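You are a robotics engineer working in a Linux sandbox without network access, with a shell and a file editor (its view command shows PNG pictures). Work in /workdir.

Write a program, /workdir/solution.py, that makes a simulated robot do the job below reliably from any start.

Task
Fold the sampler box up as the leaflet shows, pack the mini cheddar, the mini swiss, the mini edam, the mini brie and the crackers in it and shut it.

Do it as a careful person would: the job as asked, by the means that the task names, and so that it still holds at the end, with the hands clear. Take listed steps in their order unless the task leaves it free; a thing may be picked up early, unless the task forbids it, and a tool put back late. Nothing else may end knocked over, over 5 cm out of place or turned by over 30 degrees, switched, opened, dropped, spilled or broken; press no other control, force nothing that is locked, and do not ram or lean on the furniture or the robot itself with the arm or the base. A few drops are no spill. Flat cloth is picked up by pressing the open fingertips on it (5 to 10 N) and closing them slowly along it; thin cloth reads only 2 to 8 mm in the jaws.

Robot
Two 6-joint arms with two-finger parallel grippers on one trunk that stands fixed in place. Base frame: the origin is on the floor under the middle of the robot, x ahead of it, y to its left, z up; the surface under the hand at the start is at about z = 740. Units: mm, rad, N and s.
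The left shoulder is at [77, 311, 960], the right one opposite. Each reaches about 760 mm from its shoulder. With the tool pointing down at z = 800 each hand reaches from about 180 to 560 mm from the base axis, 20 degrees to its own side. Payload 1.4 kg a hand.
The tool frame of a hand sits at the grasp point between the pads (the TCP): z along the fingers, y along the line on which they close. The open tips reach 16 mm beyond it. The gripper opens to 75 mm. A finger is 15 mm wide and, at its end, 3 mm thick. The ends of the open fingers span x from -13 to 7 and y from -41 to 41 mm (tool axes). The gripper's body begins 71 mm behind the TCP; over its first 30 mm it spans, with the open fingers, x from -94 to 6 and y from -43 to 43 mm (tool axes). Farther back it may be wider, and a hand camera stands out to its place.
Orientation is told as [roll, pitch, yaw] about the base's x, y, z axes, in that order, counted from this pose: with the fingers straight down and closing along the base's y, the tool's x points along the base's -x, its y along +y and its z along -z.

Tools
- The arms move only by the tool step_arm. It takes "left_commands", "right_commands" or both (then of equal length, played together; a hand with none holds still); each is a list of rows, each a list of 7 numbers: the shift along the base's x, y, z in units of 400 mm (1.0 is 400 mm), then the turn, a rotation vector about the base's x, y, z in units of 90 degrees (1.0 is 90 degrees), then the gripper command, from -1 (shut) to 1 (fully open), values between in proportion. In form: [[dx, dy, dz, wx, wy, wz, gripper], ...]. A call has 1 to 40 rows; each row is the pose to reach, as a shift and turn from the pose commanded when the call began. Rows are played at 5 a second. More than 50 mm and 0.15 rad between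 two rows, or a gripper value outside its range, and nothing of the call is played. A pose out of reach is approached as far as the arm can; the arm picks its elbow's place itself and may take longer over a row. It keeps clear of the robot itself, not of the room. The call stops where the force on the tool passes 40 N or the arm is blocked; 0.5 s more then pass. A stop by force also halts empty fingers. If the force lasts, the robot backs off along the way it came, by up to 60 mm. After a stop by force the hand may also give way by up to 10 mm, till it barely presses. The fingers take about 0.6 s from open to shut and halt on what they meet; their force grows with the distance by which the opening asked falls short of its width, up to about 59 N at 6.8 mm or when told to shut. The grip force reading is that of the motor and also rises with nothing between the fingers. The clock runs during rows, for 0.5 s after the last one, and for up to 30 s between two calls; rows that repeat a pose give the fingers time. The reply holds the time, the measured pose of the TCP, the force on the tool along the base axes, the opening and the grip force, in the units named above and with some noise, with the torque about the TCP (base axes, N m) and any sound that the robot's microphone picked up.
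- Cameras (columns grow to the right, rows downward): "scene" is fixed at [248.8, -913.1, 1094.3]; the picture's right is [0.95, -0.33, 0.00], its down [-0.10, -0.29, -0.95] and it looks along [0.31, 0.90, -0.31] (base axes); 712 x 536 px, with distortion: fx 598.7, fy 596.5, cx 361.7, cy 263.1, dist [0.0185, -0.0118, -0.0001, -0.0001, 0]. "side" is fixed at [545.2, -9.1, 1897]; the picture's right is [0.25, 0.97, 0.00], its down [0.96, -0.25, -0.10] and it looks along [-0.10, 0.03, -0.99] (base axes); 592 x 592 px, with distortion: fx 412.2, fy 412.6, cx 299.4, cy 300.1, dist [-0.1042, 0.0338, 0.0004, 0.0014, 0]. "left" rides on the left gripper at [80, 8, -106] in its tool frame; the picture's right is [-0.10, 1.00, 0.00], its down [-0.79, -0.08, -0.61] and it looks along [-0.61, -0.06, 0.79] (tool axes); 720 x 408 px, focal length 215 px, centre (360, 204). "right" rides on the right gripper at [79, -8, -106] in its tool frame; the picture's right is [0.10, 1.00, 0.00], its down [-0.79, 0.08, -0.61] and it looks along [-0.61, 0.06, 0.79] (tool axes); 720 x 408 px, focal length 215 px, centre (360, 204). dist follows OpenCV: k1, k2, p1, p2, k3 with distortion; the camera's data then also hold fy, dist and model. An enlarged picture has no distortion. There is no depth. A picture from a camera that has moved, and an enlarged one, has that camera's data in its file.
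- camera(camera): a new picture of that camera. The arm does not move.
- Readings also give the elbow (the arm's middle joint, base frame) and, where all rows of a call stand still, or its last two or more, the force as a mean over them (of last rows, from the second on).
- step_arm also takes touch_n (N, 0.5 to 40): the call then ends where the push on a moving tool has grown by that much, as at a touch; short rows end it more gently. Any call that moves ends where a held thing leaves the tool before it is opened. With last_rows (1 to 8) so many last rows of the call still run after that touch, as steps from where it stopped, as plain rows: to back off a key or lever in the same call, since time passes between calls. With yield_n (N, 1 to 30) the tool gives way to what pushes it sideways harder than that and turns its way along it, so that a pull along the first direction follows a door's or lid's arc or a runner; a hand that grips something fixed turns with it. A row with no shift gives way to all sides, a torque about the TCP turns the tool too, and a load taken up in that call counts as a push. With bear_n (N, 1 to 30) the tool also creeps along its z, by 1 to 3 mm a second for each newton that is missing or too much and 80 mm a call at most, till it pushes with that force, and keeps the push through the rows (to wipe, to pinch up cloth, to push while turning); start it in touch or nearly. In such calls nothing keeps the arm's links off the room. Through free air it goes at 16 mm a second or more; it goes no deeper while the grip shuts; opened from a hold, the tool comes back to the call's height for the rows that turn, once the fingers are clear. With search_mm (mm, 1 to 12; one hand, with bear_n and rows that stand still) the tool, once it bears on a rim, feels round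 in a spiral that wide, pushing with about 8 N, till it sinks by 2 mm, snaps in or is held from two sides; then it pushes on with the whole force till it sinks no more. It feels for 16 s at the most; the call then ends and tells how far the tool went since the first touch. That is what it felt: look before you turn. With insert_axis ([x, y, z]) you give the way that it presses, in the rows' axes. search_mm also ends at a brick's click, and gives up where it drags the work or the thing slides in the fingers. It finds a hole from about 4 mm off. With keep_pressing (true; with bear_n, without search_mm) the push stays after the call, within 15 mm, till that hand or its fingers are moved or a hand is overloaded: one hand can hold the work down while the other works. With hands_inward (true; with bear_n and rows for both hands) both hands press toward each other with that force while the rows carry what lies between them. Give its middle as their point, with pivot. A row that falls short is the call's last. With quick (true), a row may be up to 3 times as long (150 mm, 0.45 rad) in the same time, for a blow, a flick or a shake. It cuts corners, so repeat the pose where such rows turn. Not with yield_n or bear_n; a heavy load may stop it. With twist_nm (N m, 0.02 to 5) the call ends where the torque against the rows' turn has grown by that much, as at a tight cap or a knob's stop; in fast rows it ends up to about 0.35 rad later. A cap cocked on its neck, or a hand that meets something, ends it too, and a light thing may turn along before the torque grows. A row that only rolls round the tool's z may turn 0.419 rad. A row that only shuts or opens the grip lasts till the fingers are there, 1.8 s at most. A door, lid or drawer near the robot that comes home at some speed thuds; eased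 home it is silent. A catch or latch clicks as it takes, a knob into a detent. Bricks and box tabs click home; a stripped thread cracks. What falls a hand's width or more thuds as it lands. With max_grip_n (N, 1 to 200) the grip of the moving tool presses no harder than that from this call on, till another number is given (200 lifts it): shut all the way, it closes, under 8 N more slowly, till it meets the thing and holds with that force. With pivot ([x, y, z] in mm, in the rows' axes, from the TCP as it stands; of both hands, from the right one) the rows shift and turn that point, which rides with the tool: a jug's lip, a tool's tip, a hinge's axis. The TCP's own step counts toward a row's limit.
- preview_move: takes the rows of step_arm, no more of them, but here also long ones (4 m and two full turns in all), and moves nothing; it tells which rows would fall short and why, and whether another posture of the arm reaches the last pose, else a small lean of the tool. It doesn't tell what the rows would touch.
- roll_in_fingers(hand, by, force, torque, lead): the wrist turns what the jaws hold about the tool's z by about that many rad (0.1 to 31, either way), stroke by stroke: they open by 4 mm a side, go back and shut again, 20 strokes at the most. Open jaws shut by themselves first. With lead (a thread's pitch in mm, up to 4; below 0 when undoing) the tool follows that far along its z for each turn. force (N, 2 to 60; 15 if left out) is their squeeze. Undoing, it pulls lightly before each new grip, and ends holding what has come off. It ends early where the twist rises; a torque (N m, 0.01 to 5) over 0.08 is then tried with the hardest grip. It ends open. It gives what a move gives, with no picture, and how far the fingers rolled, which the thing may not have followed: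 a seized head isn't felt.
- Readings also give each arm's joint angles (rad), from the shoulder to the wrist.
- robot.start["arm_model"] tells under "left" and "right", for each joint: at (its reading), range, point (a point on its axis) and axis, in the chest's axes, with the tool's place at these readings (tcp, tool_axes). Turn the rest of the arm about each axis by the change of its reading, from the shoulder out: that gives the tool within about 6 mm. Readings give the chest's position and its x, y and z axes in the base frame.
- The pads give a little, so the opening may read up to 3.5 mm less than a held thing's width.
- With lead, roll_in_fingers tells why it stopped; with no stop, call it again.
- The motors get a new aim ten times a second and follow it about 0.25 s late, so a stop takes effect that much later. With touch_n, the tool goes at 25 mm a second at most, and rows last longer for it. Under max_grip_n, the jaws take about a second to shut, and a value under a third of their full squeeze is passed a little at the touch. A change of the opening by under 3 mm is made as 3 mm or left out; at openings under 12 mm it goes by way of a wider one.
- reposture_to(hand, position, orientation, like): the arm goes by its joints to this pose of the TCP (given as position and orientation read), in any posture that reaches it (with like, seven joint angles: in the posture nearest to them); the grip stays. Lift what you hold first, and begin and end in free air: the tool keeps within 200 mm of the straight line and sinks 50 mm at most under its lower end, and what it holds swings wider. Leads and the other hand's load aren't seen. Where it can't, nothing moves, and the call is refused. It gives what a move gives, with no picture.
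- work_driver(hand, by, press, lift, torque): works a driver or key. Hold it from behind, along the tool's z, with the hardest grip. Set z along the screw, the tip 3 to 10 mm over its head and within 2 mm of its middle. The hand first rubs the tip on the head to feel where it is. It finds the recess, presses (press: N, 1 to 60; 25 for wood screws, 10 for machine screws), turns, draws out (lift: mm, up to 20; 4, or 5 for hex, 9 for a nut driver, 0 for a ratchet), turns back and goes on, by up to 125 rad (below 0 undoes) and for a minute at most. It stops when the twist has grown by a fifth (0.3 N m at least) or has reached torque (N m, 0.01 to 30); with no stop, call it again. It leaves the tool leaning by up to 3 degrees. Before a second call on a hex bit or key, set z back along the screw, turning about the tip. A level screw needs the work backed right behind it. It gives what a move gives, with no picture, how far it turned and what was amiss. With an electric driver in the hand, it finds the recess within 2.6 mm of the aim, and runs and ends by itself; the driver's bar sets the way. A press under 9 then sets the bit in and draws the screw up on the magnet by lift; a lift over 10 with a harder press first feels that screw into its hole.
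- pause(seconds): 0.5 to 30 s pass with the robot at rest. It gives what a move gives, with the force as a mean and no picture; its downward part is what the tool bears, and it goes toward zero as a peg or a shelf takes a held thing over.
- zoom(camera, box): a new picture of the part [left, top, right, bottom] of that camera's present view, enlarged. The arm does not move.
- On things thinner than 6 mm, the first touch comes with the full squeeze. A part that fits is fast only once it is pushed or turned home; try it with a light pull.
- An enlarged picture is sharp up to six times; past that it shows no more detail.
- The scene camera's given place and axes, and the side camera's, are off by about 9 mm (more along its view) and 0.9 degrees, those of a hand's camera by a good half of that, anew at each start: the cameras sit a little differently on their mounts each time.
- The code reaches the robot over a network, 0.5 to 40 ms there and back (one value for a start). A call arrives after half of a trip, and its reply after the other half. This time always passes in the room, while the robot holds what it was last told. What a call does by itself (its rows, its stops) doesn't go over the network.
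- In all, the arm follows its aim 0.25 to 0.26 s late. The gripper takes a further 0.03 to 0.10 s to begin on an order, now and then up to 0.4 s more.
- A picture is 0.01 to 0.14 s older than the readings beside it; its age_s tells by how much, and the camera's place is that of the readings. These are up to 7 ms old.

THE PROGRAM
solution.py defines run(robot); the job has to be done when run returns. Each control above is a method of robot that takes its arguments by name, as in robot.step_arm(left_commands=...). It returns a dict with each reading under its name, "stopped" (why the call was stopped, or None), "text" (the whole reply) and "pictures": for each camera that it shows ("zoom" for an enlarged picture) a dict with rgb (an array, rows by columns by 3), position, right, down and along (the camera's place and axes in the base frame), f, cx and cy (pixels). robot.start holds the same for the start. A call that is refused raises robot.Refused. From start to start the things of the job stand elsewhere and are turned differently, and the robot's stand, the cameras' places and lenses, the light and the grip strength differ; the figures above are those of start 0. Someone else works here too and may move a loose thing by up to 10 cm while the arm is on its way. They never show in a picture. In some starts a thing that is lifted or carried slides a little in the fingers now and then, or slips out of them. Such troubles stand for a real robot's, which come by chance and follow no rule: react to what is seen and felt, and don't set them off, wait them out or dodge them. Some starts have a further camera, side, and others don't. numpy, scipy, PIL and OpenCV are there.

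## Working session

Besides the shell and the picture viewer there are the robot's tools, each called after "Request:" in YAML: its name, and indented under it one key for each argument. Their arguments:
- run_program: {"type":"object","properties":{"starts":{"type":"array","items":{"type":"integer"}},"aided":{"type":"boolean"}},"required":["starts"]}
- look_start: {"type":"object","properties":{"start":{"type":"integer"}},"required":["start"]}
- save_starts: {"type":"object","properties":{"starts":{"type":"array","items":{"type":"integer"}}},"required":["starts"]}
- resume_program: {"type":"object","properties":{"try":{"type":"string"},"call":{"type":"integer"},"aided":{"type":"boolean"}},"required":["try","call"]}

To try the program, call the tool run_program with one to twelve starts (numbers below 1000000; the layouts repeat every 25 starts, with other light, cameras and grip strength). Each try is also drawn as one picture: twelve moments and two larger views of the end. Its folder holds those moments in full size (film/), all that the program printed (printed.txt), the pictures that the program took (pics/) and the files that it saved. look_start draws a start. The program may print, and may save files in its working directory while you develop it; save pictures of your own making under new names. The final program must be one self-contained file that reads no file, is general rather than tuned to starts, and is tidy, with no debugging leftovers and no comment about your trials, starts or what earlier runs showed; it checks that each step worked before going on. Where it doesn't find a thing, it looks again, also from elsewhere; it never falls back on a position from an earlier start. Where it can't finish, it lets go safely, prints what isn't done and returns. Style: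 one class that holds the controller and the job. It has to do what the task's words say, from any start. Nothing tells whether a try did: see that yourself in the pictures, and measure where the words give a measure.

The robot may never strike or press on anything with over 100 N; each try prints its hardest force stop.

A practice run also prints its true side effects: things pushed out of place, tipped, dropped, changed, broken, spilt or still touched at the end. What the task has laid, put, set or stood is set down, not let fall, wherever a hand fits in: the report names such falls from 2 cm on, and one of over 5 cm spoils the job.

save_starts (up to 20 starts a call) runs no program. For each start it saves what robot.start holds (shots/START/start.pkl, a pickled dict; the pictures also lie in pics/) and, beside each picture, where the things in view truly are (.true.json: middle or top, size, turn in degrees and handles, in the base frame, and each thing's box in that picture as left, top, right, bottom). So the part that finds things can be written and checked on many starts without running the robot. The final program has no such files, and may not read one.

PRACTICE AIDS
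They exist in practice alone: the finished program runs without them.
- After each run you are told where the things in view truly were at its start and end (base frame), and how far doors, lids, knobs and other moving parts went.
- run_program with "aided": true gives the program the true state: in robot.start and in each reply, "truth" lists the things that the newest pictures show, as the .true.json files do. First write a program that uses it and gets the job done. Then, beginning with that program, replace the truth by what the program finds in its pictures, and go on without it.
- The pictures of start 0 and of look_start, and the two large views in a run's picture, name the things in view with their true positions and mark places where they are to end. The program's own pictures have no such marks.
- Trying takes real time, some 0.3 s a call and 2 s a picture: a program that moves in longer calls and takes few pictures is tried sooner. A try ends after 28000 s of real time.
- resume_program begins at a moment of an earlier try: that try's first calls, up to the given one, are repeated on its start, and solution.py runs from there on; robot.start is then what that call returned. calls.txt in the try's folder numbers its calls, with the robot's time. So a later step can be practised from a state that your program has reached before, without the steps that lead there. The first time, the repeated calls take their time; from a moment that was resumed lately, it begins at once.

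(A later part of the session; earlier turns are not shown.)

```bash
cd /workdir; cat dev/x_grip5.py; cat dev/t_g6.py; cat dev/t_g7.py
```

```text
import sys; sys.path.insert(0,'/workdir/dev')
from lab import *
S=int(os.getcwd().split('start')[-1]); K=S//25
class Grip(Lab):
    def state(s,h):
        n=''.join(s.notes); s.notes=[]
        return f"{s.gap(h):.1f}/{s.squeeze(h):.1f}"+('CRACK' if 'crack' in n else '')+('stop' if 'STOP' in n else '')
    def work(s):
        s.mark=s.calls; s.observe()
        name='cheddar' if K==0 else 'crackers'; w=ITEMS[name].width
        pick,put=s.plan_move(name,s.spare_places(name)).strokes
        h,(over,near,down)=pick.hand,pick.keys
        s.arrive(pick,name); s.approach(pick); s.follow({h:[down]},1,4,max_grip_n=200); zero=0
        for i in range(75):
            mode=i%3 if K==0 else 1 if K==5 else 0
            k=changed(down,tip=down.tip+down.R[:,1]*s.chance.uniform(-3,3),R=turn(UP*rad(s.chance.uniform(-4,4)))@down.R,opening=58)
            s.follow({h:[k]},2); s.notes=[]
            g=s.gap(h); g0=g-round(g-(w+[1.6,2.6,2.6][mode])); s.follow({h:[changed(k,opening=g0)]},2); o=[s.state(h)]
            ask=g0-[2.3,3.7,4.3][mode]; s.follow({h:[changed(k,opening=ask)]},2); o.append(s.state(h))
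            if i%2:
                s.follow({h:[changed(k,tip=k.tip+15*UP,opening=ask)]},1); o.append(s.state(h))
                s.follow({h:[changed(k,opening=ask)]},1); o.append(s.state(h))
            s.log('G',i,mode,f'{g0:.1f} {ask:.1f}',*o)
            zero=zero+1 if s.squeeze(h)<.6 else 0
            if 'CRACK' in ''.join(o) or zero>3: break
            s.follow({h:[changed(k,opening=58)]},1)
        return False
def run(robot):
    Grip(robot).go()
import sys,glob,re,numpy as np
np.set_printoptions(precision=1,suppress=True)
for d in sorted(glob.glob(f'/workdir/runs/{sys.argv[1]}_*')):
    L=[l.split() for l in open(d+'/log.txt') if l.startswith('G')]
    print(d[14:],len(L),[l for l in open(d+'/log.txt') if 'Error' in l])
    for m in sorted({l[2] for l in L}):
        R=[l for l in L if l[2]==m]; F=np.array([[float(x) for x in re.match(r'([\d.]+)/([\d.]+)',l[6]).groups()] for l in R])
        print('  mode',m,'g0',np.percentile([float(l[3]) for l in R],[0,50,100]),'gap',np.percentile(F[:,0],[0,50,100]),'F',np.percentile(F[:,1],[0,10,50,90,100]),'stops',sum('stop' in ''.join(l) for l in R))
    odd=[l for l in L if re.search('stop|CRACK',''.join(l)) or max(float(re.match(r'[\d.]+/([\d.]+)',x).group(1)) for x in l[5:])>9]
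    for l in odd[:5]+L[-1:]: print('     ',*l)
from lab import *
rows=[]
for d in sorted(glob.glob('/workdir/runs/127_*')):
    if d.endswith('t18'): continue
    L=[l.split() for l in open(d+'/log.txt') if l.startswith('G')]
    M=records(d+'/moves.pkl'); h='right'; T=[]
    for a,b,c in zip(M,M[1:],M[2:]):
        if 55<a[h]['gap']<61 and b[h]['gap']<46: T.append((b[h]['pose'],b['t']-a['t'],c['t']-b['t']))
    for i in range(1,min(len(L),len(T))):
        (p0,R0),(p,R)=T[i-1][0],T[i][0]
        rows.append((d[-3:],i,(p-p0)@R[:,1],np.degrees(turn_of(R@R0.T)[2]),T[i][1],T[i][2],float(L[i][3]),L[i][5],L[i][6],p[2]))
for r in rows:
    if 'CRACK' in r[8] or abs(r[3])>5.6 or float(re.match(r'[\d.]+/([\d.]+)',r[8]).group(1))>7: print(r[0],r[1],'shift %.1f yaw %.1f t %.1f %.1f g0 %.1f'%r[2:7],*r[7:9],'z %.0f'%r[9])
A=np.array([[abs(r[2]),abs(r[3]),r[5],r[6],'stop' in r[8]] for r in rows if r[0]!='143'])
np.set_printoptions(precision=2)
print('stop',A[A[:,4]>0].mean(0),'none',A[A[:,4]==0].mean(0)); print(np.unique(A[:,2].round(1),return_counts=True))
```

```bash
cd /workdir; cat src/rig.py; sed -n 1,150p src/job.py
```

```text
from vision import *


class Rig:
    def __init__(self, robot):
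        self.robot, self.reply = robot, robot.start
        chest, models = np.array(robot.start["chest position"]), robot.start["arm_model"]
        self.nominal, self.arms = ({h: arm_from(models[h], chest) for h in HANDS} for _ in range(2))
        self.command = {h: self.read_joints(h) for h in HANDS}
        self.opening = {h: self.gap(h) for h in HANDS}
        self.pushes, self.trim, self.leads = ({h: np.zeros(6) for h in HANDS} for _ in range(3))
        self.bands, self.adrift = dict.fromkeys(HANDS, BAND), set()
        self.stands = {h: self.arms[h].stand for h in HANDS}
        self.cameras, self.mounts = robot.start["pictures"], {}
        self.gains = dict.fromkeys(self.cameras, 1.0)
        for name, picture in self.cameras.items():
            R, t = camera_of(picture)
            p, tool = self.read_pose(name) if name in HANDS else (np.zeros(3), np.eye(3))
            self.mounts[name] = (tool.T @ R, tool.T @ (t - p))
        self.fixed = [name for name in self.cameras if name not in HANDS]
        self.place, self.angles = None, dict.fromkeys(CREASES, 0.0)
        self.table, self.furniture, self.items, self.packed, self.close_views = None, [], {}, {}, []
        self.carrying, self.working, self.latched, self.clicked = None, HANDS[0], False, False
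        self.tried, self.shunned, self.chance, self.berth = {}, [], np.random.default_rng(0), 15.0

    # ---- readings

    def read_pose(self, h):
        return np.array(self.reply[h + "_position"]), Rotation.from_euler("xyz", self.reply[h + "_orientation"]).as_matrix() @ DOWN

    def read_joints(self, h):
        """The read joint angles, refined by the read tool pose."""
        (p, R), q = self.read_pose(h), np.array(self.reply[h + "_joint angles"])[JOINTS]
        here, axes_here, points, axes = forward(self.nominal[h], q)
        J = np.vstack([np.cross(axes, here - points).T, 130 * axes.T])
        return q + np.linalg.solve(J.T @ J + 150 ** 2 * np.eye(6), J.T @ np.r_[p - here, 130 * turn_of(R @ axes_here.T)])

    def joints(self, h):
        """The true joint angles: the read ones with their offsets, flex and play."""
        q = self.read_joints(h)
        lag = self.command[h] - q
        load = GAIN * (lag - np.clip(lag, -1.5 * BAND, 1.5 * BAND))
        return q + self.arms[h].offset + FLEX_PER_NM * (gravity_torque(self.arms[h], q) - load) - PLAY * np.tanh(2 * lag / BAND)

    def pose(self, h):
        return forward(self.arms[h], self.joints(h))[:2]

    def gap(self, h):
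        return self.reply[h + "_finger_gap"]

    def squeeze(self, h):
        return self.reply[h + "_finger_force"]

    def miss(self, h, k):
        p, R = self.pose(h)
        return p + R @ k.offset - k.tip

    def camera_pose(self, name):
        (p, tool), (R, t) = self.pose(name) if name in HANDS else (np.zeros(3), np.eye(3)), self.mounts[name]
        return tool @ R, p + tool @ t

    def look(self, name, points=None, margin=12):
        """A picture and its camera's pose; with points, an enlarged one that frames them."""
        pose = self.camera_pose(name)
        if points is None:
            picture = self.call("camera", camera=name)["pictures"][name]
        else:
            size = np.array(self.cameras[name]["rgb"].shape[1::-1], float)
            uv = project(self.cameras[name], pose, np.asarray(points))
            low, high = np.clip(uv.min(0) - margin, 0, size), np.clip(uv.max(0) + margin, 0, size)
            half = size * np.clip(((high - low) / size).max(), 1 / 6, 1) / 2
            centre = np.clip((low + high) / 2, half, size - half)
            picture = self.call("zoom", camera=name, box=[int(v) for v in np.r_[centre - half, centre + half]])["pictures"]["zoom"]
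        return {**picture, "rgb": (picture["rgb"] * self.gains[name]).astype(np.float32)}, pose

    # ---- control

    def call(self, name, **arguments):
        try:
            reply = getattr(self.robot, name)(**arguments)
        except self.robot.Refused as refusal:
            raise Setback(str(refusal)) from refusal
        if "left_position" in reply:
            self.reply = reply
        self.clicked |= bool(re.search("heard.*click", reply["text"]))
        return reply

    def has_lost_load(self):
        if self.carrying and self.squeeze(self.working) < 1:
            self.call("pause", seconds=0.7)
        return bool(self.carrying) and self.squeeze(self.working) < 1

    def anchor(self, h, q):
        """After a stop the robot's commanded pose is known only roughly; this sets it afresh, to a posture."""
        p, R = forward(self.nominal[h], q)[:2]
        self.call("reposture_to", hand=h, position=p.tolist(), orientation=Rotation.from_matrix(R @ DOWN).as_euler("xyz").tolist(),
                  like=np.insert(q, 2, 0).tolist())
        self.command[h] = q
        self.adrift.discard(h)

    def commands_for(self, h, path, pushes=None):
        """Joint commands that lead the true joints along path against friction and give the pushes."""
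        arm, here = self.arms[h], self.joints(h)
        weight = gravity_torque(arm, path)
        leads = []
        for q in path:
            moving = np.abs(q - here) > rad(0.08)
            self.leads[h] = np.where(moving, np.sign(q - here), 0.7 * self.leads[h])
            here = np.where(moving, q, here)
            leads.append(self.leads[h])
        commands = (path - arm.offset - FLEX_PER_NM * weight + self.trim[h]
                    + np.array(leads) * (self.bands[h] + BAND_PER_NM * np.abs(weight) + PLAY)
                    + (0 if pushes is None else push_offsets(arm, path, pushes)))
        commands[:-1] += HURRY * np.diff(path, axis=0)
        return np.clip(commands, arm.range[:, 0] + 0.01, arm.range[:, 1] - 0.01)

    def learn(self, h, before, most=7.0, unloaded=False):
        """Take from the last move what the joints need beyond their friction, up to a force of most (N)."""
        arm, q = self.arms[h], self.read_joints(h)
        band = self.bands[h] + BAND_PER_NM * np.abs(gravity_torque(arm, q))
        stretch = 1 + GAIN * FLEX_PER_NM
        drive = self.command[h] - q - (push_offsets(arm, q, self.pushes[h]) + self.trim[h]) / stretch
        way = np.sign(self.leads[h]) * ((q - before) * self.leads[h] > rad(0.15))
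        surplus = np.where(way != 0, drive - way * band, drive - np.clip(drive, -band, band))
        if unloaded:
            self.bands[h] = np.clip(self.bands[h] + 0.15 * way * surplus, 0.5 * BAND, 2 * BAND)
        p, _, points, axes = forward(arm, q)
        limit = most * norm(np.cross(axes, p - points)) / 1000 / GAIN + rad(0.5)
        self.trim[h] = np.clip(self.trim[h] + 0.75 * stretch * surplus, -limit, limit)

    def play(self, plans, hold=0, **options):
        """Play {hand: (joint commands, openings)} in step, with hold more rows at the end."""
        count = max(len(q) for q, _ in plans.values())
        todo = {h: np.c_[q, np.broadcast_to(gaps, len(q))][np.minimum(np.arange(count + hold), len(q) - 1)]
                for h, (q, gaps) in plans.items()}
        for _ in range(30):
            todo, arguments = self.split_rows(todo), {}
            for h, rows in todo.items():
                (p0, R0), (p, R) = (forward(self.nominal[h], q)[:2] for q in (self.command[h], rows[:40, :6]))
                arguments[h + "_commands"] = np.c_[(p - p0) / 400, running_turns(R @ R0.T) / (np.pi / 2),
                                                   np.clip(rows[:40, 6] / 37.5 - 1, -1, 1)].tolist()
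            if "short" in self.call("preview_move", **arguments)["text"]:
                raise Setback("the arm has no room for its move")
            stopped, played = self.call("step_arm", **arguments, **options)["stopped"], len(p)
            if stopped:
                played = min(int(re.search(r"row (\d+)|$", stopped).group(1) or played), played) - 1
            for h, rows in todo.items():
                self.command[h], self.opening[h] = rows[max(played - 1, 0), :6], rows[max(played - 1, 0), 6]
                todo[h] = rows[played:]
            if stopped:
                # A stop cancels the lead of both hands. Card that slips from the fingers, or holds them up, is no reason to give up.
                wanted, self.command, self.adrift = self.command, {h: self.read_joints(h) for h in HANDS}, set(HANDS)
                blocked = "blocked" in stopped and played == len(p) - 1 and any(self.pushes[h].any() for h in todo)
                if not (blocked or "left the tool" in stopped) or self.has_lost_load():
                    self.pushes, self.trim = ({h: np.zeros(6) for h in HANDS} for _ in range(2))
                    raise Setback(stopped)
                for h in set(HANDS) - set(todo):
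                    if self.pushes[h].any():
                        self.play({h: (wanted[h][None], self.opening[h])}, 1)
                for h in todo if blocked else ():
                    todo[h], self.pushes[h] = todo[h][1:], np.zeros(6)
            if not any(map(len, todo.values())):
                return
        raise Setback("the arm keeps stopping")

    def split_rows(self, todo):
        table = {h: np.vstack([np.r_[self.command[h], self.opening[h]], rows]) for h, rows in todo.items()}
        parts = 1
        for h, rows in table.items():
            p, R = forward(self.arms[h], rows[:, :6])[:2]
            turns = norm(turn_of(R[1:] @ R[:-1].transpose(0, 2, 1)))
            parts = np.maximum(parts, np.ceil(np.maximum(norm(np.diff(p, axis=0)) / 45, turns / 0.14)))
        times = np.concatenate([i + np.arange(1, n + 1) / n for i, n in enumerate(parts)])
        return {h: np.array([np.interp(times, np.arange(len(rows)), c) for c in rows.T]).T for h, rows in table.items()}

    def joint_line(self, h, start, goal):
        p, R = forward(self.arms[h], np.linspace(start, goal, 9))[:2]
        span = max(norm(np.diff(p, axis=0)).max() / 32, norm(turn_of(R[1:] @ R[:-1].transpose(0, 2, 1))).max() / 0.125)
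        return np.linspace(start, goal, int(8 * span) + 2)[1:]

    def path_for(self, h, keys):
        """Joint angles, pushes and openings that lead from the present pose through the keys."""
        (p, R), gap, push = self.pose(h), self.opening[h], self.pushes[h]
        rows = []
        for k in keys:
            start, spin = p + R @ k.offset, turn_of(k.R @ R.T)
            count = int(max(1, norm(k.tip - start) / k.step, norm(spin) / 0.1, norm((k.push - push)[:3]) / 7) + 0.7)
            for u in np.arange(1, count + 1) / count:
                axes = turn(spin * u) @ R
                rows.append((start + (k.tip - start) * u - axes @ k.offset, axes, gap + (k.opening - gap) * u, push + (k.push - push) * u))
            p, R, gap, push = k.tip - k.R @ k.offset, k.R, k.opening, k.push
        p, R, gaps, pushes = map(np.array, zip(*rows))
        return inverse(self.arms[h], p, R)[0], pushes, gaps

    def follow(self, strokes, hold=0, every=0, unloaded=False, most=7.0, patience=0, wary=True, **options):
        """Lead hands through their keys; with every, correct the lead after each so many rows and wait for a late hand."""
        paths = {h: self.path_for(h, keys) for h, keys in strokes.items()}
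        count = max(len(path[0]) for path in paths.values())
        for rows in np.array_split(np.arange(count), -(-count // every) if every else 1):
            for _ in range(1 + patience):
                plans, aims, before = {}, {}, {h: self.read_joints(h) for h in paths}
                for h, path in paths.items():
                    q, pushes, gaps = (part[np.minimum(rows, len(part) - 1)] for part in path)
                    plans[h], self.pushes[h] = (self.commands_for(h, q, pushes), gaps), pushes[-1]
                    aims[h] = forward(self.arms[h], q[-1])[0]
                self.play(plans, hold * (rows[-1] == count - 1), **options)
                for h in paths if every else ():
                    self.learn(h, before[h], most, unloaded)
                misses = np.array([self.pose(h)[0] - aims[h] for h in paths])
                # A hand that is held up would strike the table when it comes free.
                if norm(misses).max() < 4.5 or misses[:, 2].max() > 12:
                    break
                rows = rows[-1:]
            if patience and wary and (norm(misses).max() > 20 or misses[:, 2].max() > 12):
                raise Setback("the hand is held off its way")

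    def settle(self, h, k, tolerance=1.0, tries=4, unloaded=True, most=7.0):
        """Take out what friction has left of the way to a key; a hand that has shot past it is sent only part of the way back."""
        miss = np.zeros(3)
        for _ in range(tries):
            before, miss = miss, self.miss(h, k)
            if norm(miss) < tolerance:
                break
            overshot = miss @ before < 0 and norm(miss) > 3
            self.follow({h: [raised(k, 0, 0.6 * overshot * miss, k.step)]}, 1, 8, unloaded, most)
from sight import *

ENOUGH, SCANT = 0.85, 0.6
EARS_SPLAYED = -28.0


class Job(Sight):
    # ---- carrying strokes out

    def arrive(self, stroke, name=None):
        """Bring the hand over the work, and see that the work is still where it was."""
        self.working = stroke.hand
        self.travel(stroke.hand, stroke.q[0], stroke.keys[0].gap, 2)
        self.confirm(stroke.hand, stroke.keys[2].tip, name)

    def approach(self, stroke):
        """From over the work to the stroke's second key, just clear of it."""
        h, near = stroke.hand, stroke.keys[1]
        self.follow({h: [near]}, 1, 3)
        self.settle(h, near)
        if norm(self.miss(h, near)) > 14:
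            raise Setback("the hand is held off its way")

    def begin(self, stroke, pin=None):
        self.arrive(pin or stroke)
        if pin:
            self.approach(pin)
            self.follow({pin.hand: pin.keys[2:3]})
            self.follow({pin.hand: pin.keys[3:]})
            self.arrive(stroke)
        self.approach(stroke)
        return stroke.hand, stroke.keys

    def finish(self, stroke, pin=None, **angles):
        self.angles.update(angles)
        self.stand_by(stroke.hand)
        if pin:
            self.withdraw(pin.hand, 65 * UP)
            self.stand_by(pin.hand)

    def lift(self, name, stroke):
        h, keys = self.begin(stroke)
        self.follow({h: keys[2:3]})
        for attempt in range(4):
            nip = keys[16:29] if attempt else keys[3:16]
            self.follow({h: nip[:1]}, 1)
            self.follow({h: nip[1:2]}, 4, max_grip_n=15)
            self.follow({h: nip[2:-2]})
            held = self.gap(h) > FLAT_FOLDS[name.strip("+-")][0] - 10
            self.follow({h: nip[-2:]}, 1)
            if attempt and held:
                break
        self.follow({h: keys[-1:]})
        self.finish(stroke, **{name: rest_angle(LIFT_TOP)})

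    def fold(self, name, top, stroke, pin):
        h, keys = self.begin(stroke, pin)
        self.follow({h: keys[2:7]})
        self.follow({h: keys[7:-7]}, every=2, patience=2, max_grip_n=15)
        self.follow({h: keys[-7:-4]}, every=2, most=10, patience=2)
        self.settle(h, keys[-5], 2.5, 2, False, 10)
        self.trim[h] = self.trim[h] / 3
        self.follow({h: keys[-4:]}, every=2)
        self.finish(stroke, pin, **{**dict.fromkeys(subtree(name), EARS_SPLAYED), name: rest_angle(top)})

    def fold_ear(self, name, top, stroke, pin):
        h, keys = self.begin(stroke, pin)
        self.follow({h: keys[2:-4]}, every=2, patience=1, most=4)
        self.follow({h: keys[-4:-3]}, 3, max_grip_n=7)
        self.follow({h: keys[-3:]})
        self.finish(stroke, pin, **{name: rest_angle(top)})

    def raise_front(self, stroke, pin):
        h, keys = self.begin(stroke, pin)
        self.follow({h: keys[2:6]})
        self.follow({h: keys[6:]}, every=3)
        self.finish(stroke, pin, front=33, top=3, inner=27)

    def crease_top(self, stroke):
        h, keys = self.begin(stroke)
        self.follow({h: keys[2:3]}, 1, 3)
        self.settle(h, keys[2])
        self.follow({h: keys[3:4]}, 4, max_grip_n=45)
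        self.follow({h: keys[4:-2]}, 0, 3, most=5)
        self.follow({h: keys[-2:-1]}, 2)
        self.follow({h: keys[-1:]})
        self.finish(stroke, front=30, top=rest_angle(CREASED), inner=12)

    def roll(self, stroke, pin):
        """Sides that lean outward lift their ears into the inner wall's way; it presses them upright and goes back for the ears to swing home."""
        h, keys = self.begin(stroke, pin)
        lead = partial(self.follow, every=2, most=5, patience=1, max_grip_n=55)
        lead({h: keys[2:4]})
        for _ in range(4):
            lead({h: keys[4:9]})
            for k in keys[9:12]:
                lead({h: [k]}, wary=False)
                held_up = self.miss(h, k)[2] > 10
                if held_up:
                    break
            if not held_up:
                lead({h: keys[12:-8]}, wary=False)
                self.seat(h, keys[-8:])
                return self.finish(stroke, pin, front=90, top=78, inner=102)
            self.trim[h] = np.zeros(6)
            lead({h: keys[8:4:-1]}, patience=0)
        raise Setback("the inner wall rests on an ear")

    def seat(self, h, keys):
        self.trim[h] = np.zeros(6)
        self.follow({h: keys[:1]}, 3, max_grip_n=55)
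        self.follow({h: keys[:1]}, 3, max_grip_n=11)
        for k in keys[1:-3]:
            if not self.clicked:
                self.follow({h: [k]}, 2)
        self.follow({h: keys[-3:-2]}, 1)
        self.follow({h: keys[-2:-1]}, 2)
        self.follow({h: keys[-1:]})

    def seat_tabs(self, stroke):
        h, keys = self.begin(stroke)
        self.follow({h: keys[2:3]}, 1, 4)
        self.seat(h, keys[3:])
        self.finish(stroke)

    def press_tabs(self, stroke):
        h, keys = self.begin(stroke)
        for k in keys[2:-2]:
            self.follow({h: [k]}, 2)
            if norm(self.miss(h, k)) > 8:
                raise Setback("the fingers are off the wall's top")
            if self.clicked:
                break
        self.follow({h: keys[-2:]})
        self.finish(stroke)

    def prop(self, stroke, pin):
        h, keys = self.begin(stroke, pin)
        self.follow({h: keys[2:3]}, 1, 4)
        self.follow({h: keys[3:4]}, 4, max_grip_n=6)
        self.follow({h: keys[4:-2]}, every=4)
        self.follow({h: keys[-2:-1]}, 2)
        self.follow({h: keys[-1:]})
        self.finish(stroke, pin, back=15, lid=-3)

    def swing(self, stroke, pin):
        h, keys = self.begin(stroke, pin)
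        self.follow({h: keys[2:]}, every=4)
        self.finish(stroke, pin, back=32, lid=0)
```

```bash
cd /workdir; sed -n 330,520p src/job.py; grep -n "ITEMS" -A8 src/geometry.py | head -50; cat dev/lab.py
```

```text
        if a["back"] < 24:
            return [step("fold the back wall", (425, 110), lambda job: job.plan_swing(), self.swing)]
        return []

    def home_place(self, home, dx=0.0, dy=0.0, dyaw=0.0):
        """The box square to the robot, with its lid to the side where it is now."""
        side = np.sign(self.outward("front")[1])
        return np.array([home[0] + dx, side * (home[1] + dy), self.place[2] + wrapped(np.pi * (side > 0) + rad(dyaw) - self.place[2])])

    def room_at(self, place, points):
        """Free room between points and the box at a place."""
        return np.min([block_room(panel_block(name, frame), points) for name, frame in panel_frames(place, self.angles).items()], 0)

    def fit_places(self, home):
        """Places near home where the box lies on the table and clear of the leaflet, the nearest first."""
        offsets = sorted(product((0, 14, -14, 28, -28, -42), (0, 40, -40), (0, 10, -10)), key=lambda d: norm(np.divide(d, (14, 35, 5))))
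        for place in (self.home_place(home, *offset) for offset in offsets):
            corners = self.supposing(place=place).box_corners(12)
            if place[0] > self.table[0][0] + 85 and all(block_room(block, corners).min() > 0 for block in self.furniture):
                yield place

    def is_near(self, place):
        return (np.abs(place - self.place) < (16, 40, rad(7))).all()

    def advance(self, steps):
        """Do one of the steps, or first make room for it or bring the box to where it can be done."""
        steps = [changed(s, plan=lambda job, s=s: s.plan(job.afresh(s.label))) for s in steps]
        plan, chosen = max(((s.plan(self), s) for s in steps), key=lambda pair: pair[0].score)
        if plan.margin < ENOUGH or not self.is_near(self.home_place(chosen.home)):
            bare = self.supposing(items={})
            free, chosen = max(((s.plan(bare), s) for s in steps), key=lambda pair: pair[0].score)
            if self.standing_walls() and self.tries("make way to " + chosen.label) < 3:
                best, goal = plan_of(), None
                for place in islice(self.fit_places(chosen.home), 20):
                    there = min(chosen.plan(bare.supposing(place=place)), bare.plan_shift(np.linspace(self.place, place, 4)),
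                                key=lambda p: p.score)
                    if there.score > best.score:
                        best, goal = there, place
                    if there.margin >= ENOUGH and there.score > 1.5:
                        break
                if best.score > free.score + 0.8 or goal is not None and not self.is_near(goal):
                    return self.bring_box(goal, "make way to " + chosen.label)
            plan = chosen.plan(self)
            if self.unpacked() and plan.margin < min(ENOUGH, free.margin - 0.15):
                tips = np.array([k.tip for stroke in free.strokes for k in stroke.keys])
                return self.set_aside(min(self.unpacked(), key=lambda name: norm(tips - frame_at(self.items[name].place)[1]).min()))
        self.attempt(chosen.label, plan, chosen.action)

    def bring_box(self, goal, label):
        places = np.linspace(self.place, goal, 4)
        for name in self.unpacked():
            centre = frame_at(self.items[name].place)[1][None] + UP * ITEM_HEIGHT / 2
            if not self.is_inside(self.items[name].place) and min(self.room_at(place, centre)[0] for place in places[1:]) < 42:
                return self.set_aside(name)
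        self.attempt(label, self.afresh(label).plan_shift(places), self.shift, goal)

    def unpacked(self):
        return [name for name in ITEMS if name in self.items and name not in self.packed]

    def room_for(self, name, points):
        """Free room round points of the table for an item; none near the table's edges."""
        points = points + UP * ITEM_HEIGHT / 2
        inside = (points[..., :2] > self.table[0] + 50).all(-1) & (points[..., :2] < self.table[1] - 50).all(-1)
        return inside * np.min([self.room_at(self.place, points), *(block_room(block, points) for block in self.obstacles(name))], 0)

    def spare_places(self, name):
        """Clear places within reach; crosswise to the arm is best, as an item can then be taken either way round."""
        places = {}
        for h in HANDS:
            foot = self.arms[h].points[0]
            rings = [(radius, rad(bearing) * np.sign(foot[1])) for radius in (300, 370, 440, 500, 560) for bearing in range(-38, 75, 7)]
            points = np.array([foot * LEVEL + TABLE * UP + radius * turn(UP * heading)[:, 0] for radius, heading in rings])
            for point, (_, heading), room in zip(points, rings, self.room_for(name, points)):
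                cost = 0.002 * norm(point[:2] - self.items[name].place[:2]) + 0.08 * max(65 - room, 0)
                for yaw in (0, 60, 90, 120, 180, -60, -90, -120) if room > 45 else ():
                    places[point[0], point[1], heading + rad(yaw)] = cost + 0.008 * abs(abs(yaw) - 90)
        return places

    def set_aside(self, name):
        """Put an item beyond the ends of the blank, or as nearly so as there is room."""
        side = np.sign(self.outward("front")[1])

        def short(place):
            return max(min(side * place[1] + 430, 400 - side * place[1]), 0)

        least = np.clip(short(self.items[name].place) - 20, 0, 60)
        self.relocate(name, {place: cost + 0.05 * short(place) for place, cost in self.spare_places(name).items() if short(place) <= least})

    def relocate(self, name, places):
        plan = self.afresh("move the " + name).plan_move(name, places)
        if plan.margin > SCANT:
            return self.attempt("move the " + name, plan, self.carry, name)
        self.attempt("fetch the " + name, self.afresh("fetch the " + name).plan_fetch(name), self.fetch, name)

    def plan_fetch(self, name):
        """The best slide toward an arm, along a clear way, to where the item can be grasped."""
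        start, strokes = frame_at(self.items[name].place)[1], []
        for h in HANDS:
            foot, goals = self.arms[h].points[0], {}
            for way, bearing in product((50, 90, 130, 180, 230), range(-75, 76, 15)):
                path = start + np.linspace(0.3, 1, 6)[:, None] * way * (turn(UP * rad(bearing)) @ unit((foot - start) * LEVEL))
                if self.room_for(name, path).min() > 40:
                    reach = norm((foot - path[-1]) * LEVEL)
                    goals[(*path[-1, :2], self.items[name].place[2])] = 0.012 * max(reach - 500, 0) + 0.003 * way + 0.008 * abs(bearing)
            good = self.graspable(h, name, goals)
            strokes += self.fetch_options(h, name, {goal: cost + 2 * (goal not in good) for goal, cost in goals.items()})
        return best_alone(strokes)

    def fits_in(self, name, place):
        """Whether an item at a place in the box is clear of the others, and of the walls where the lid's wings and flap come down."""
        item = changed(self.items[name], place=place)
        spots = seen_from(self.place, item_corners(item, place))[:, :2]
        return (np.abs(spots - [0, 1.5]) < (84, 81)).all() and all(overlap(item, other) < 30 for other in self.items.values() if other.name != name)

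    def slots(self, name):
        """Free places for an item in the box: best the cheddar's in the middle, with the wedges pointing to it, else any."""
        near = -np.sign(cos(np.degrees(self.place[2])))
        best = {"cheddar": [(-11 * near, 0, 0)], "crackers": [(41 * near, y, 0) for y in (48, -48)]}.get(
            name, [(41 * sx, y, 90 - 90 * sx) for sx in (1, -1) for y in (48, -48)])
        for spots in (best, product(*[(-55, -41, -20, 0, 20, 41, 55)] * 2, (0, 90, 180, 270))):
            places = {tuple(placed_on(self.place, vec(x, y + 1.5, rad(yaw + extra)))) for x, y, yaw in spots for extra in self.items[name].turns}
            free = {place: 0.0 for place in places if self.fits_in(name, place)}
            if any(self.grips_for(h, name, free) for h in HANDS):
                break
        return free

    def grips_for(self, h, name, places):
        return {tuple(o.pick["grip"]): 0 for o in self.grasp_options(h, name, places) if o.margin > SCANT}

    def straighten(self, name):
        """An item that has fallen into the box where no hand can take it is slid clear of the walls and of the others."""
        place, label = self.items[name].place, "slide the " + name
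        goals = {tuple(place + way * turn(UP * rad(bearing))[:, 0]): 0.02 * way for way in (10, 20, 32) for bearing in range(0, 360, 30)}
        goals = {goal: cost for goal, cost in goals.items() if self.fits_in(name, goal)}
        good = set().union(*(self.graspable(h, name, goals) for h in HANDS))
        goals, job = {goal: cost + 2 * (goal not in good) for goal, cost in goals.items()}, self.afresh(label)
        plan = job.plan_alone(lambda h: job.fetch_options(h, name, goals))
        if self.tries(label) >= 3 or not plan.strokes:
            return self.note(name, place)
        self.attempt(label, plan, self.fetch, name)

    def pack(self, name):
        """Lay an item in the box, or first to where a hand can take it the way that a free slot needs."""
        goal, label = next(self.fit_places((400, 20)), self.place), "pack the " + name
        if not self.is_near(goal) and self.tries("make way to pack") < 3:
            return self.bring_box(goal, "make way to pack")
        slots, inside = self.slots(name), self.is_inside(self.items[name].place)
        plan = self.afresh(label).plan_move(name, slots)
        if inside and (plan.margin < ENOUGH or self.tries(label) >= 6):
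            return self.straighten(name)
        if plan.margin > SCANT:
            return self.attempt(label, plan, self.carry, name, most=12)
        places = self.spare_places(name)
        self.relocate(name, {place: places[place] for h in HANDS for place in self.graspable(h, name, places, self.grips_for(h, name, slots))})

    def work(self):
        """Do the next thing that the job needs; False once there is none."""
        self.observe()
        if self.is_shut():
            return False
        steps = self.folding_steps()
        if steps:
            self.advance(steps)
        elif self.unpacked():
            self.pack(max(self.unpacked(), key=lambda name: self.is_inside(self.items[name].place)))
        elif len(self.items) < len(ITEMS) and self.tries("find the goods") < 2:
            self.attempt("find the goods", plan_of(), None)
        else:
            self.advance([step("shut the lid", (405, 20), lambda job: job.plan_shut(), self.shut)])
        return True

    def run(self):
        try:
            self.survey()
            self.loop()
        except (Setback, Stuck) as reason:
            print("Not done:", reason)
        missing = [name for name in ITEMS if name not in self.packed]
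        if missing:
            print("Not seen in the box:", ", ".join(missing))

    def loop(self):
        for _ in range(150):
            try:
                if not self.work():
                    return
            except Setback:
                self.retreat()
        raise Stuck("too many setbacks")
176:ITEMS = {"crackers": cuboid(75, 42, 1.2), "edam": wedge(46), "swiss": wedge(46), "brie": wedge(48), "cheddar": cuboid(66, 40)}
177-
178-
179-def frame_at(place):
180-    place = np.asarray(place, float)
181-    return turn(UP * place[..., 2:3]), place * LEVEL + TABLE * UP
182-
183-
184-def seen_from(frame, place):
import os,sys
os.environ.setdefault('OMP_NUM_THREADS','1'); os.environ.setdefault('OPENBLAS_NUM_THREADS','1')
sys.path.insert(0,os.environ.get('SRC','/workdir/src'))
from job import *
import pickle,time,glob,traceback
cv2.setNumThreads(1)
np.set_printoptions(precision=1,suppress=True,linewidth=220)
TRUE={'front wall':'front','wall top':'top','inner wall':'inner','back wall':'back','lid':'lid','lid flap':'flap',
 'right side':'side+','left side':'side-','right front ear':'front ear+','left front ear':'front ear-','right back ear':'back ear+','left back ear':'back ear-','right lid wing':'wing+','left lid wing':'wing-'}
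SH={n:n.replace('front ear','fe').replace('back ear','be').replace('side','s').replace('wing','w') for n in CREASES}
def fa(a): return ' '.join(f'{SH[n]}={v:.0f}' for n,v in a.items() if abs(v)>2.5)
def fp(p): return f'({p[0]:.0f},{p[1]:.0f},{np.degrees(p[2])%360:.0f})'
def fs(o): return f"{o.hand[0]}{o.margin:.1f} "+','.join(f"{k[:3]}={np.round(v).astype(int)}".replace(' ','_') for k,v in o.pick.items())
def brief(t): return re.sub(r'stopped in |the |hand is |force on the tool passed its limit at | hand|arm was |[;(] ?(the readings|the comm|hand on).*','',t)[:60]
def slim(items): return {n:(i.place,int(i.height>23),i.score) for n,i in items.items()}
def fat(items): return {n:changed(SHAPES[n][v[1]],place=v[0],score=v[2]) if isinstance(v,tuple) else changed(SHAPES[n][0],place=v,score=1.) for n,v in items.items()}
class Lab(Job):
    aided=True; stop_after=None; rich=True
    def __init__(s,robot,state=None):
        s.clicked=s.latched=False; s.packed={}; s.seen=None; s.told={}; s.truth={}; s.calls=0; s.shots=[]; s.notes=[]; s.cpu=0
        if state:
            s.__dict__.update(pickle.load(open(state,'rb'))); s.robot=robot
            s.items={n:p if hasattr(p,'place') else changed(SHAPES[n][0],place=p,score=1.) for n,p in s.items.items()}
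            if not hasattr(s,'close_views'): s.close_views=[]
            if not hasattr(s,'berth'): s.berth=15.
            if 'left_position' in robot.start: s.reply=robot.start
        else: super().__init__(robot)
    def log(s,*a):
        with open('log.txt','a') as f: print(*a,file=f)
    def call(s,name,**a):
        try: r=super().call(name,**a)
        finally: s.calls+=1
        for t in r.get('truth') or []: s.truth[t['name'].replace('sampler box ','')]=t
        for l in r['text'].split('\n'):
            if 'heard' in l: s.notes.append(f'[{s.calls} {l[:40]}]')
        if r.get('stopped'): s.notes.append(f"[{s.calls} STOP {brief(r['stopped'])}]")
        if name=='preview_move' and 'short' in r['text']: s.notes.append(f"[{s.calls} {r['text'][:170]}]")
        if name=='step_arm':
            with open('moves.pkl','ab') as f: pickle.dump(dict(n=s.calls,t=r['time_s'],place=s.place,**{h:dict(cmd=s.command[h].copy(),q=s.read_joints(h),F=np.array(r[h+'_contact_force']),T=np.array(r[h+'_torque']),pose=s.pose(h),grip=r[h+'_finger_force'],gap=s.gap(h),push=s.pushes[h].copy(),trim=s.trim[h].copy()) for h in HANDS}),f)
        return r
    def look(s,name,points=None,margin=12):
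        pic,pose=super().look(name,points,margin)
        s.shots.append(dict(n=s.calls,cam=name,zoom=points is not None,pose=pose,gains=s.gains.get(name,1.),meta={k:v for k,v in pic.items() if k!='rgb'})); return pic,pose
    def save(s):
        pickle.dump({k:v for k,v in s.__dict__.items() if k not in('robot','close_views','stop_after','rich','aided','around','watch','names','cams','chunk','span')},open(f'state{s.calls}.pkl','wb'))
    def mine(s,t):
        R,d,a=s.bias; return np.r_[R@np.array(t['centre'][:2])+d,rad(t['yaw'])+a]
    def true_state(s):
        T=s.truth; box=s.mine(T['sampler box']) if 'sampler box' in T else None
        return box,{TRUE[n]:t['now'] for n,t in T.items() if n in TRUE and 'now' in t},{n.split()[-1]:s.mine(t) for n,t in T.items() if n.split()[-1] in ITEMS and 'goal' not in n}
    def record(s,kind,**more):
        with open('obs.pkl','ab') as f: pickle.dump(dict(kind=kind,shots=s.shots,place=s.place,angles=dict(s.angles),items=slim(s.items),packed=dict(s.packed),truth=s.true_state() if s.truth else None,raw=s.truth,
            balls=[arm_balls(s.arms[h],s.joints(h)) for h in HANDS],hands=[hand_balls(*s.pose(h),s.gap(h)) for h in HANDS],table=s.table,furniture=s.furniture,**more),f)
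    def survey(s):
        super().survey(); s.log('survey t=%.0f'%s.reply['time_s'],fp(s.place),'table',s.table[0,0],'gains',*[np.round(g,2).tolist() for g in s.gains.values() if np.ptp(np.log(g*np.ones(3)))>.25])
        if s.truth:
            T=s.truth['sampler box']; a=wrapped(s.place[2]-rad(T['yaw'])); R=turn(UP*a)[:2,:2]; s.bias=(R,s.place[:2]-R@np.array(T['centre'][:2]),a)
    def find_box(s):
        s.shots=[]; s.truth={}; guess=(s.place,dict(s.angles)); super().find_box()
        s.record('observe',guess=guess); moved=s.place-guess[0]; moved[2]=np.degrees(wrapped(moved[2]))
        news={n:v for n,v in s.angles.items() if abs(v-s.told.get(n,0))>4}; s.told.update(news); wrong=[]
        if s.truth:
            box,a,_=s.true_state(); mine={**s.angles,'inner':s.angles['inner']+s.angles['top']}
            if 'inner' in a: a['inner']=a['inner']+a['top'] if 'top' in a else mine['inner']
            wrong=[f'TRUE {SH[n]}={v:.0f}' for n,v in a.items() if n!='top' and abs(v-mine[n])>6]
            if box is not None and norm(box[:2]-s.place[:2])>3: wrong.append('TRUE '+fp(box))
        s.log('   ->',*([fp(s.place),'off',moved] if np.abs(moved).max()>2.5 else []),*[f'{SH[n]}={v:.0f}' for n,v in news.items()],*wrong,*s.notes); s.notes=[]
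    def find_goods(s):
        s.shots=[]; s.truth={}; old=dict(s.items); super().find_goods(); out=[]
        s.record('goods',old=slim(old))
        if len(s.shots)>4: out.append(f'{len(s.shots)} views')
        out+=[f'{n} lost' for n in ITEMS if n not in s.items]+[f'{n} off {norm((p.place-old[n].place)[:2]):.0f}' for n,p in s.items.items() if n in old and norm((p.place-old[n].place)[:2])>7]+[f'{n} on edge' for n,p in s.items.items() if p.height>23]
        if s.truth:
            for n,p in s.true_state()[2].items():
                k=len(ITEMS[n].turns); e=(s.items[n].place if n in s.items else p)-p; e[2]=np.degrees(wrapped(k*e[2])/k)
                if norm(e[:2])>6 or abs(e[2])>9: out.append(f'WRONG {n} {e}')
            out+=[f"{n} tilt {t['tilt']}" for n,t in s.truth.items() if t.get('tilt',0)>2.5 and n not in TRUE]
        if out: s.log('     goods:',*out)
    def confirm(s,h,tip,item=None):
        s.shots=[]; s.truth={}; p0,R0=s.pose(h); q=s.joints(h)
        try: super().confirm(h,tip,item)
        finally:
            p,R=s.pose(h); d=p+R@R0.T@(tip-p0)-tip; s.record('confirm',item=item,h=h,tip=tip,q=q,stand=s.stands[h],d=d,spin=turn_of(R@R0.T))
            if norm(d)>3.5: s.notes.append(f'[fix {h[0]} {d.round()}]'.replace('.',''))
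    def follow(s,strokes,*a,**k):
        super().follow(strokes,*a,**k); h=next(iter(strokes))
        if sys._getframe(1).f_code.co_name=='grasp': s.notes.append(f"{s.opening[h]:.1f}/{s.gap(h):.1f}/{s.reply[h+'_finger_force']:.1f}")
        if sys._getframe(1).f_code.co_name=='roll' and len(strokes[h])==4 and k.get('patience')==0: s.notes.append('REPASS')
        if sys._getframe(1).f_code.co_name=='lift' and len(strokes[h])>5: s.notes.append(f'nip:{s.gap(h):.0f}')
    def approach(s,stroke):
        try: super().approach(stroke)
        finally:
            m=norm(s.miss(stroke.hand,stroke.keys[1]))
            if m>3: s.notes.append(f'[settle {m:.0f}]')
    def attempt(s,label,plan,action,*a,**k):
        s.log(f'@{s.mark} t={s.reply["time_s"]:.0f} {label} {plan.score:.1f}',' | '.join(fs(o) for o in plan.strokes))
        super().attempt(label,plan,action,*a,**k)
    def retreat(s):
        s.log('   SETBACK',s.calls,brief(str(sys.exc_info()[1])),'/'.join(f.name for f in traceback.extract_tb(sys.exc_info()[2]) if f.name not in('loop','work','advance','attempt')),*s.notes); s.notes=[]
        p,R=s.pose(s.working); pts=p+110*np.vstack([np.eye(3),-np.eye(3)])*[1,1,.6]
        if not isinstance(sys.exc_info()[1],Moved) and p[2]<TABLE+200: cv2.imwrite(f'sb{s.calls}.jpg',np.vstack([np.hstack([cv2.resize(s.look(n,None if n in HANDS else pts)[0]['rgb'],(600,400)) for n in row]) for row in (s.fixed,HANDS)]).clip(0,255).astype(np.uint8)[...,::-1])
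        super().retreat()
    def work(s):
        s.mark=s.calls; s.save()
        if s.stop_after and s.stop_after(s): return False
        return super().work()
    def go(s):
        try:
            if s.place is None: s.survey()
            s.loop()
        except Exception as e: s.log('END',traceback.format_exc()[-700:] if not isinstance(e,(Stuck,Setback)) else repr(e))
        s.log('end t=%.0f calls=%d cpu=%.0f mb=%.0f'%(s.reply['time_s'],s.calls,time.process_time(),__import__('resource').getrusage(0).ru_maxrss/1e3))
def resume(robot,cls=Lab):
    st=robot.start; S=os.getcwd().split('_')[-1]
    if 'arm_model' in st and st.get('time_s',1)<.01: return cls(robot)
    for f in sorted(glob.glob(f'/workdir/runs/*_{S}/state*.pkl'),key=os.path.getmtime)[::-1]:
        d=pickle.load(open(f,'rb')); r=d['reply']
        if 'mounts' in d and 'fixed' in d and isinstance(d['fixed'],list) and -.1<st['time_s']-r['time_s']<1.5 and ('left_position' not in st or np.abs(np.r_[r['left_position'],r['right_position']]-np.r_[st['left_position'],st['right_position']]).max()<1.5):
            return cls(robot,f)
    raise SystemExit('no state')
def offline(path,cls=Lab):
    class R: pass
    r=R(); r.start={}; return cls(r,path)
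def records(path):
    out=[]
    with open(path,'rb') as f:
        while True:
            try: out.append(pickle.load(f))
            except EOFError: return out
class Watch(Lab):
    """Pictures and truth after each follow() of the named methods."""
    watch=(); chunk=2; cams=('scene',); around=None; names=None
    def peek(s,tag,k=None,h=None):
        s.truth={}
        c=s.around(s) if s.around else s.spot('base',0,0); pts=c+s.span*np.vstack([np.eye(3),-np.eye(3)])*[1,1,.5]
        for name in s.cams: pic,_=s.look(name,pts); cv2.imwrite(f'w{s.calls:04d}_{name}.png',pic['rgb'][...,::-1])
        s.look('side',pts)
        box,a,_=s.true_state(); A=frame_at(s.place)[0]; m=s.miss(h,k)@A if k else ''
        d='' if box is None else np.r_[((box-s.place)*LEVEL)@A[:,:2],np.degrees(wrapped(box[2]-s.place[2]))]
        s.log('    ',s.calls,tag,fa({n:v for n,v in a.items() if s.names is None or n in s.names}),'box',d,'miss',m,'F',np.array(s.reply[h+'_contact_force'])@A,'gap %.1f/%.0f'%(s.gap(h),s.reply[h+'_finger_force']),*s.notes); s.notes=[]
    span=130
    def follow(s,strokes,hold=0,*a,**o):
        names=[f.name for f in traceback.extract_stack()]
        if names[-2] not in s.watch: return super().follow(strokes,hold,*a,**o)
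        n=max(map(len,strokes.values()))
        for i in range(0,n,s.chunk):
            part={h:k[i:i+s.chunk] or k[-1:] for h,k in strokes.items()}; h=next(iter(part))
            try: super().follow(part,hold*(i+s.chunk>=n),*a,**o)
            finally: s.peek('want '+fa({n:float(np.squeeze(v)) for n,v in part[h][-1].angles.items()})+' |',part[h][-1],h)
```

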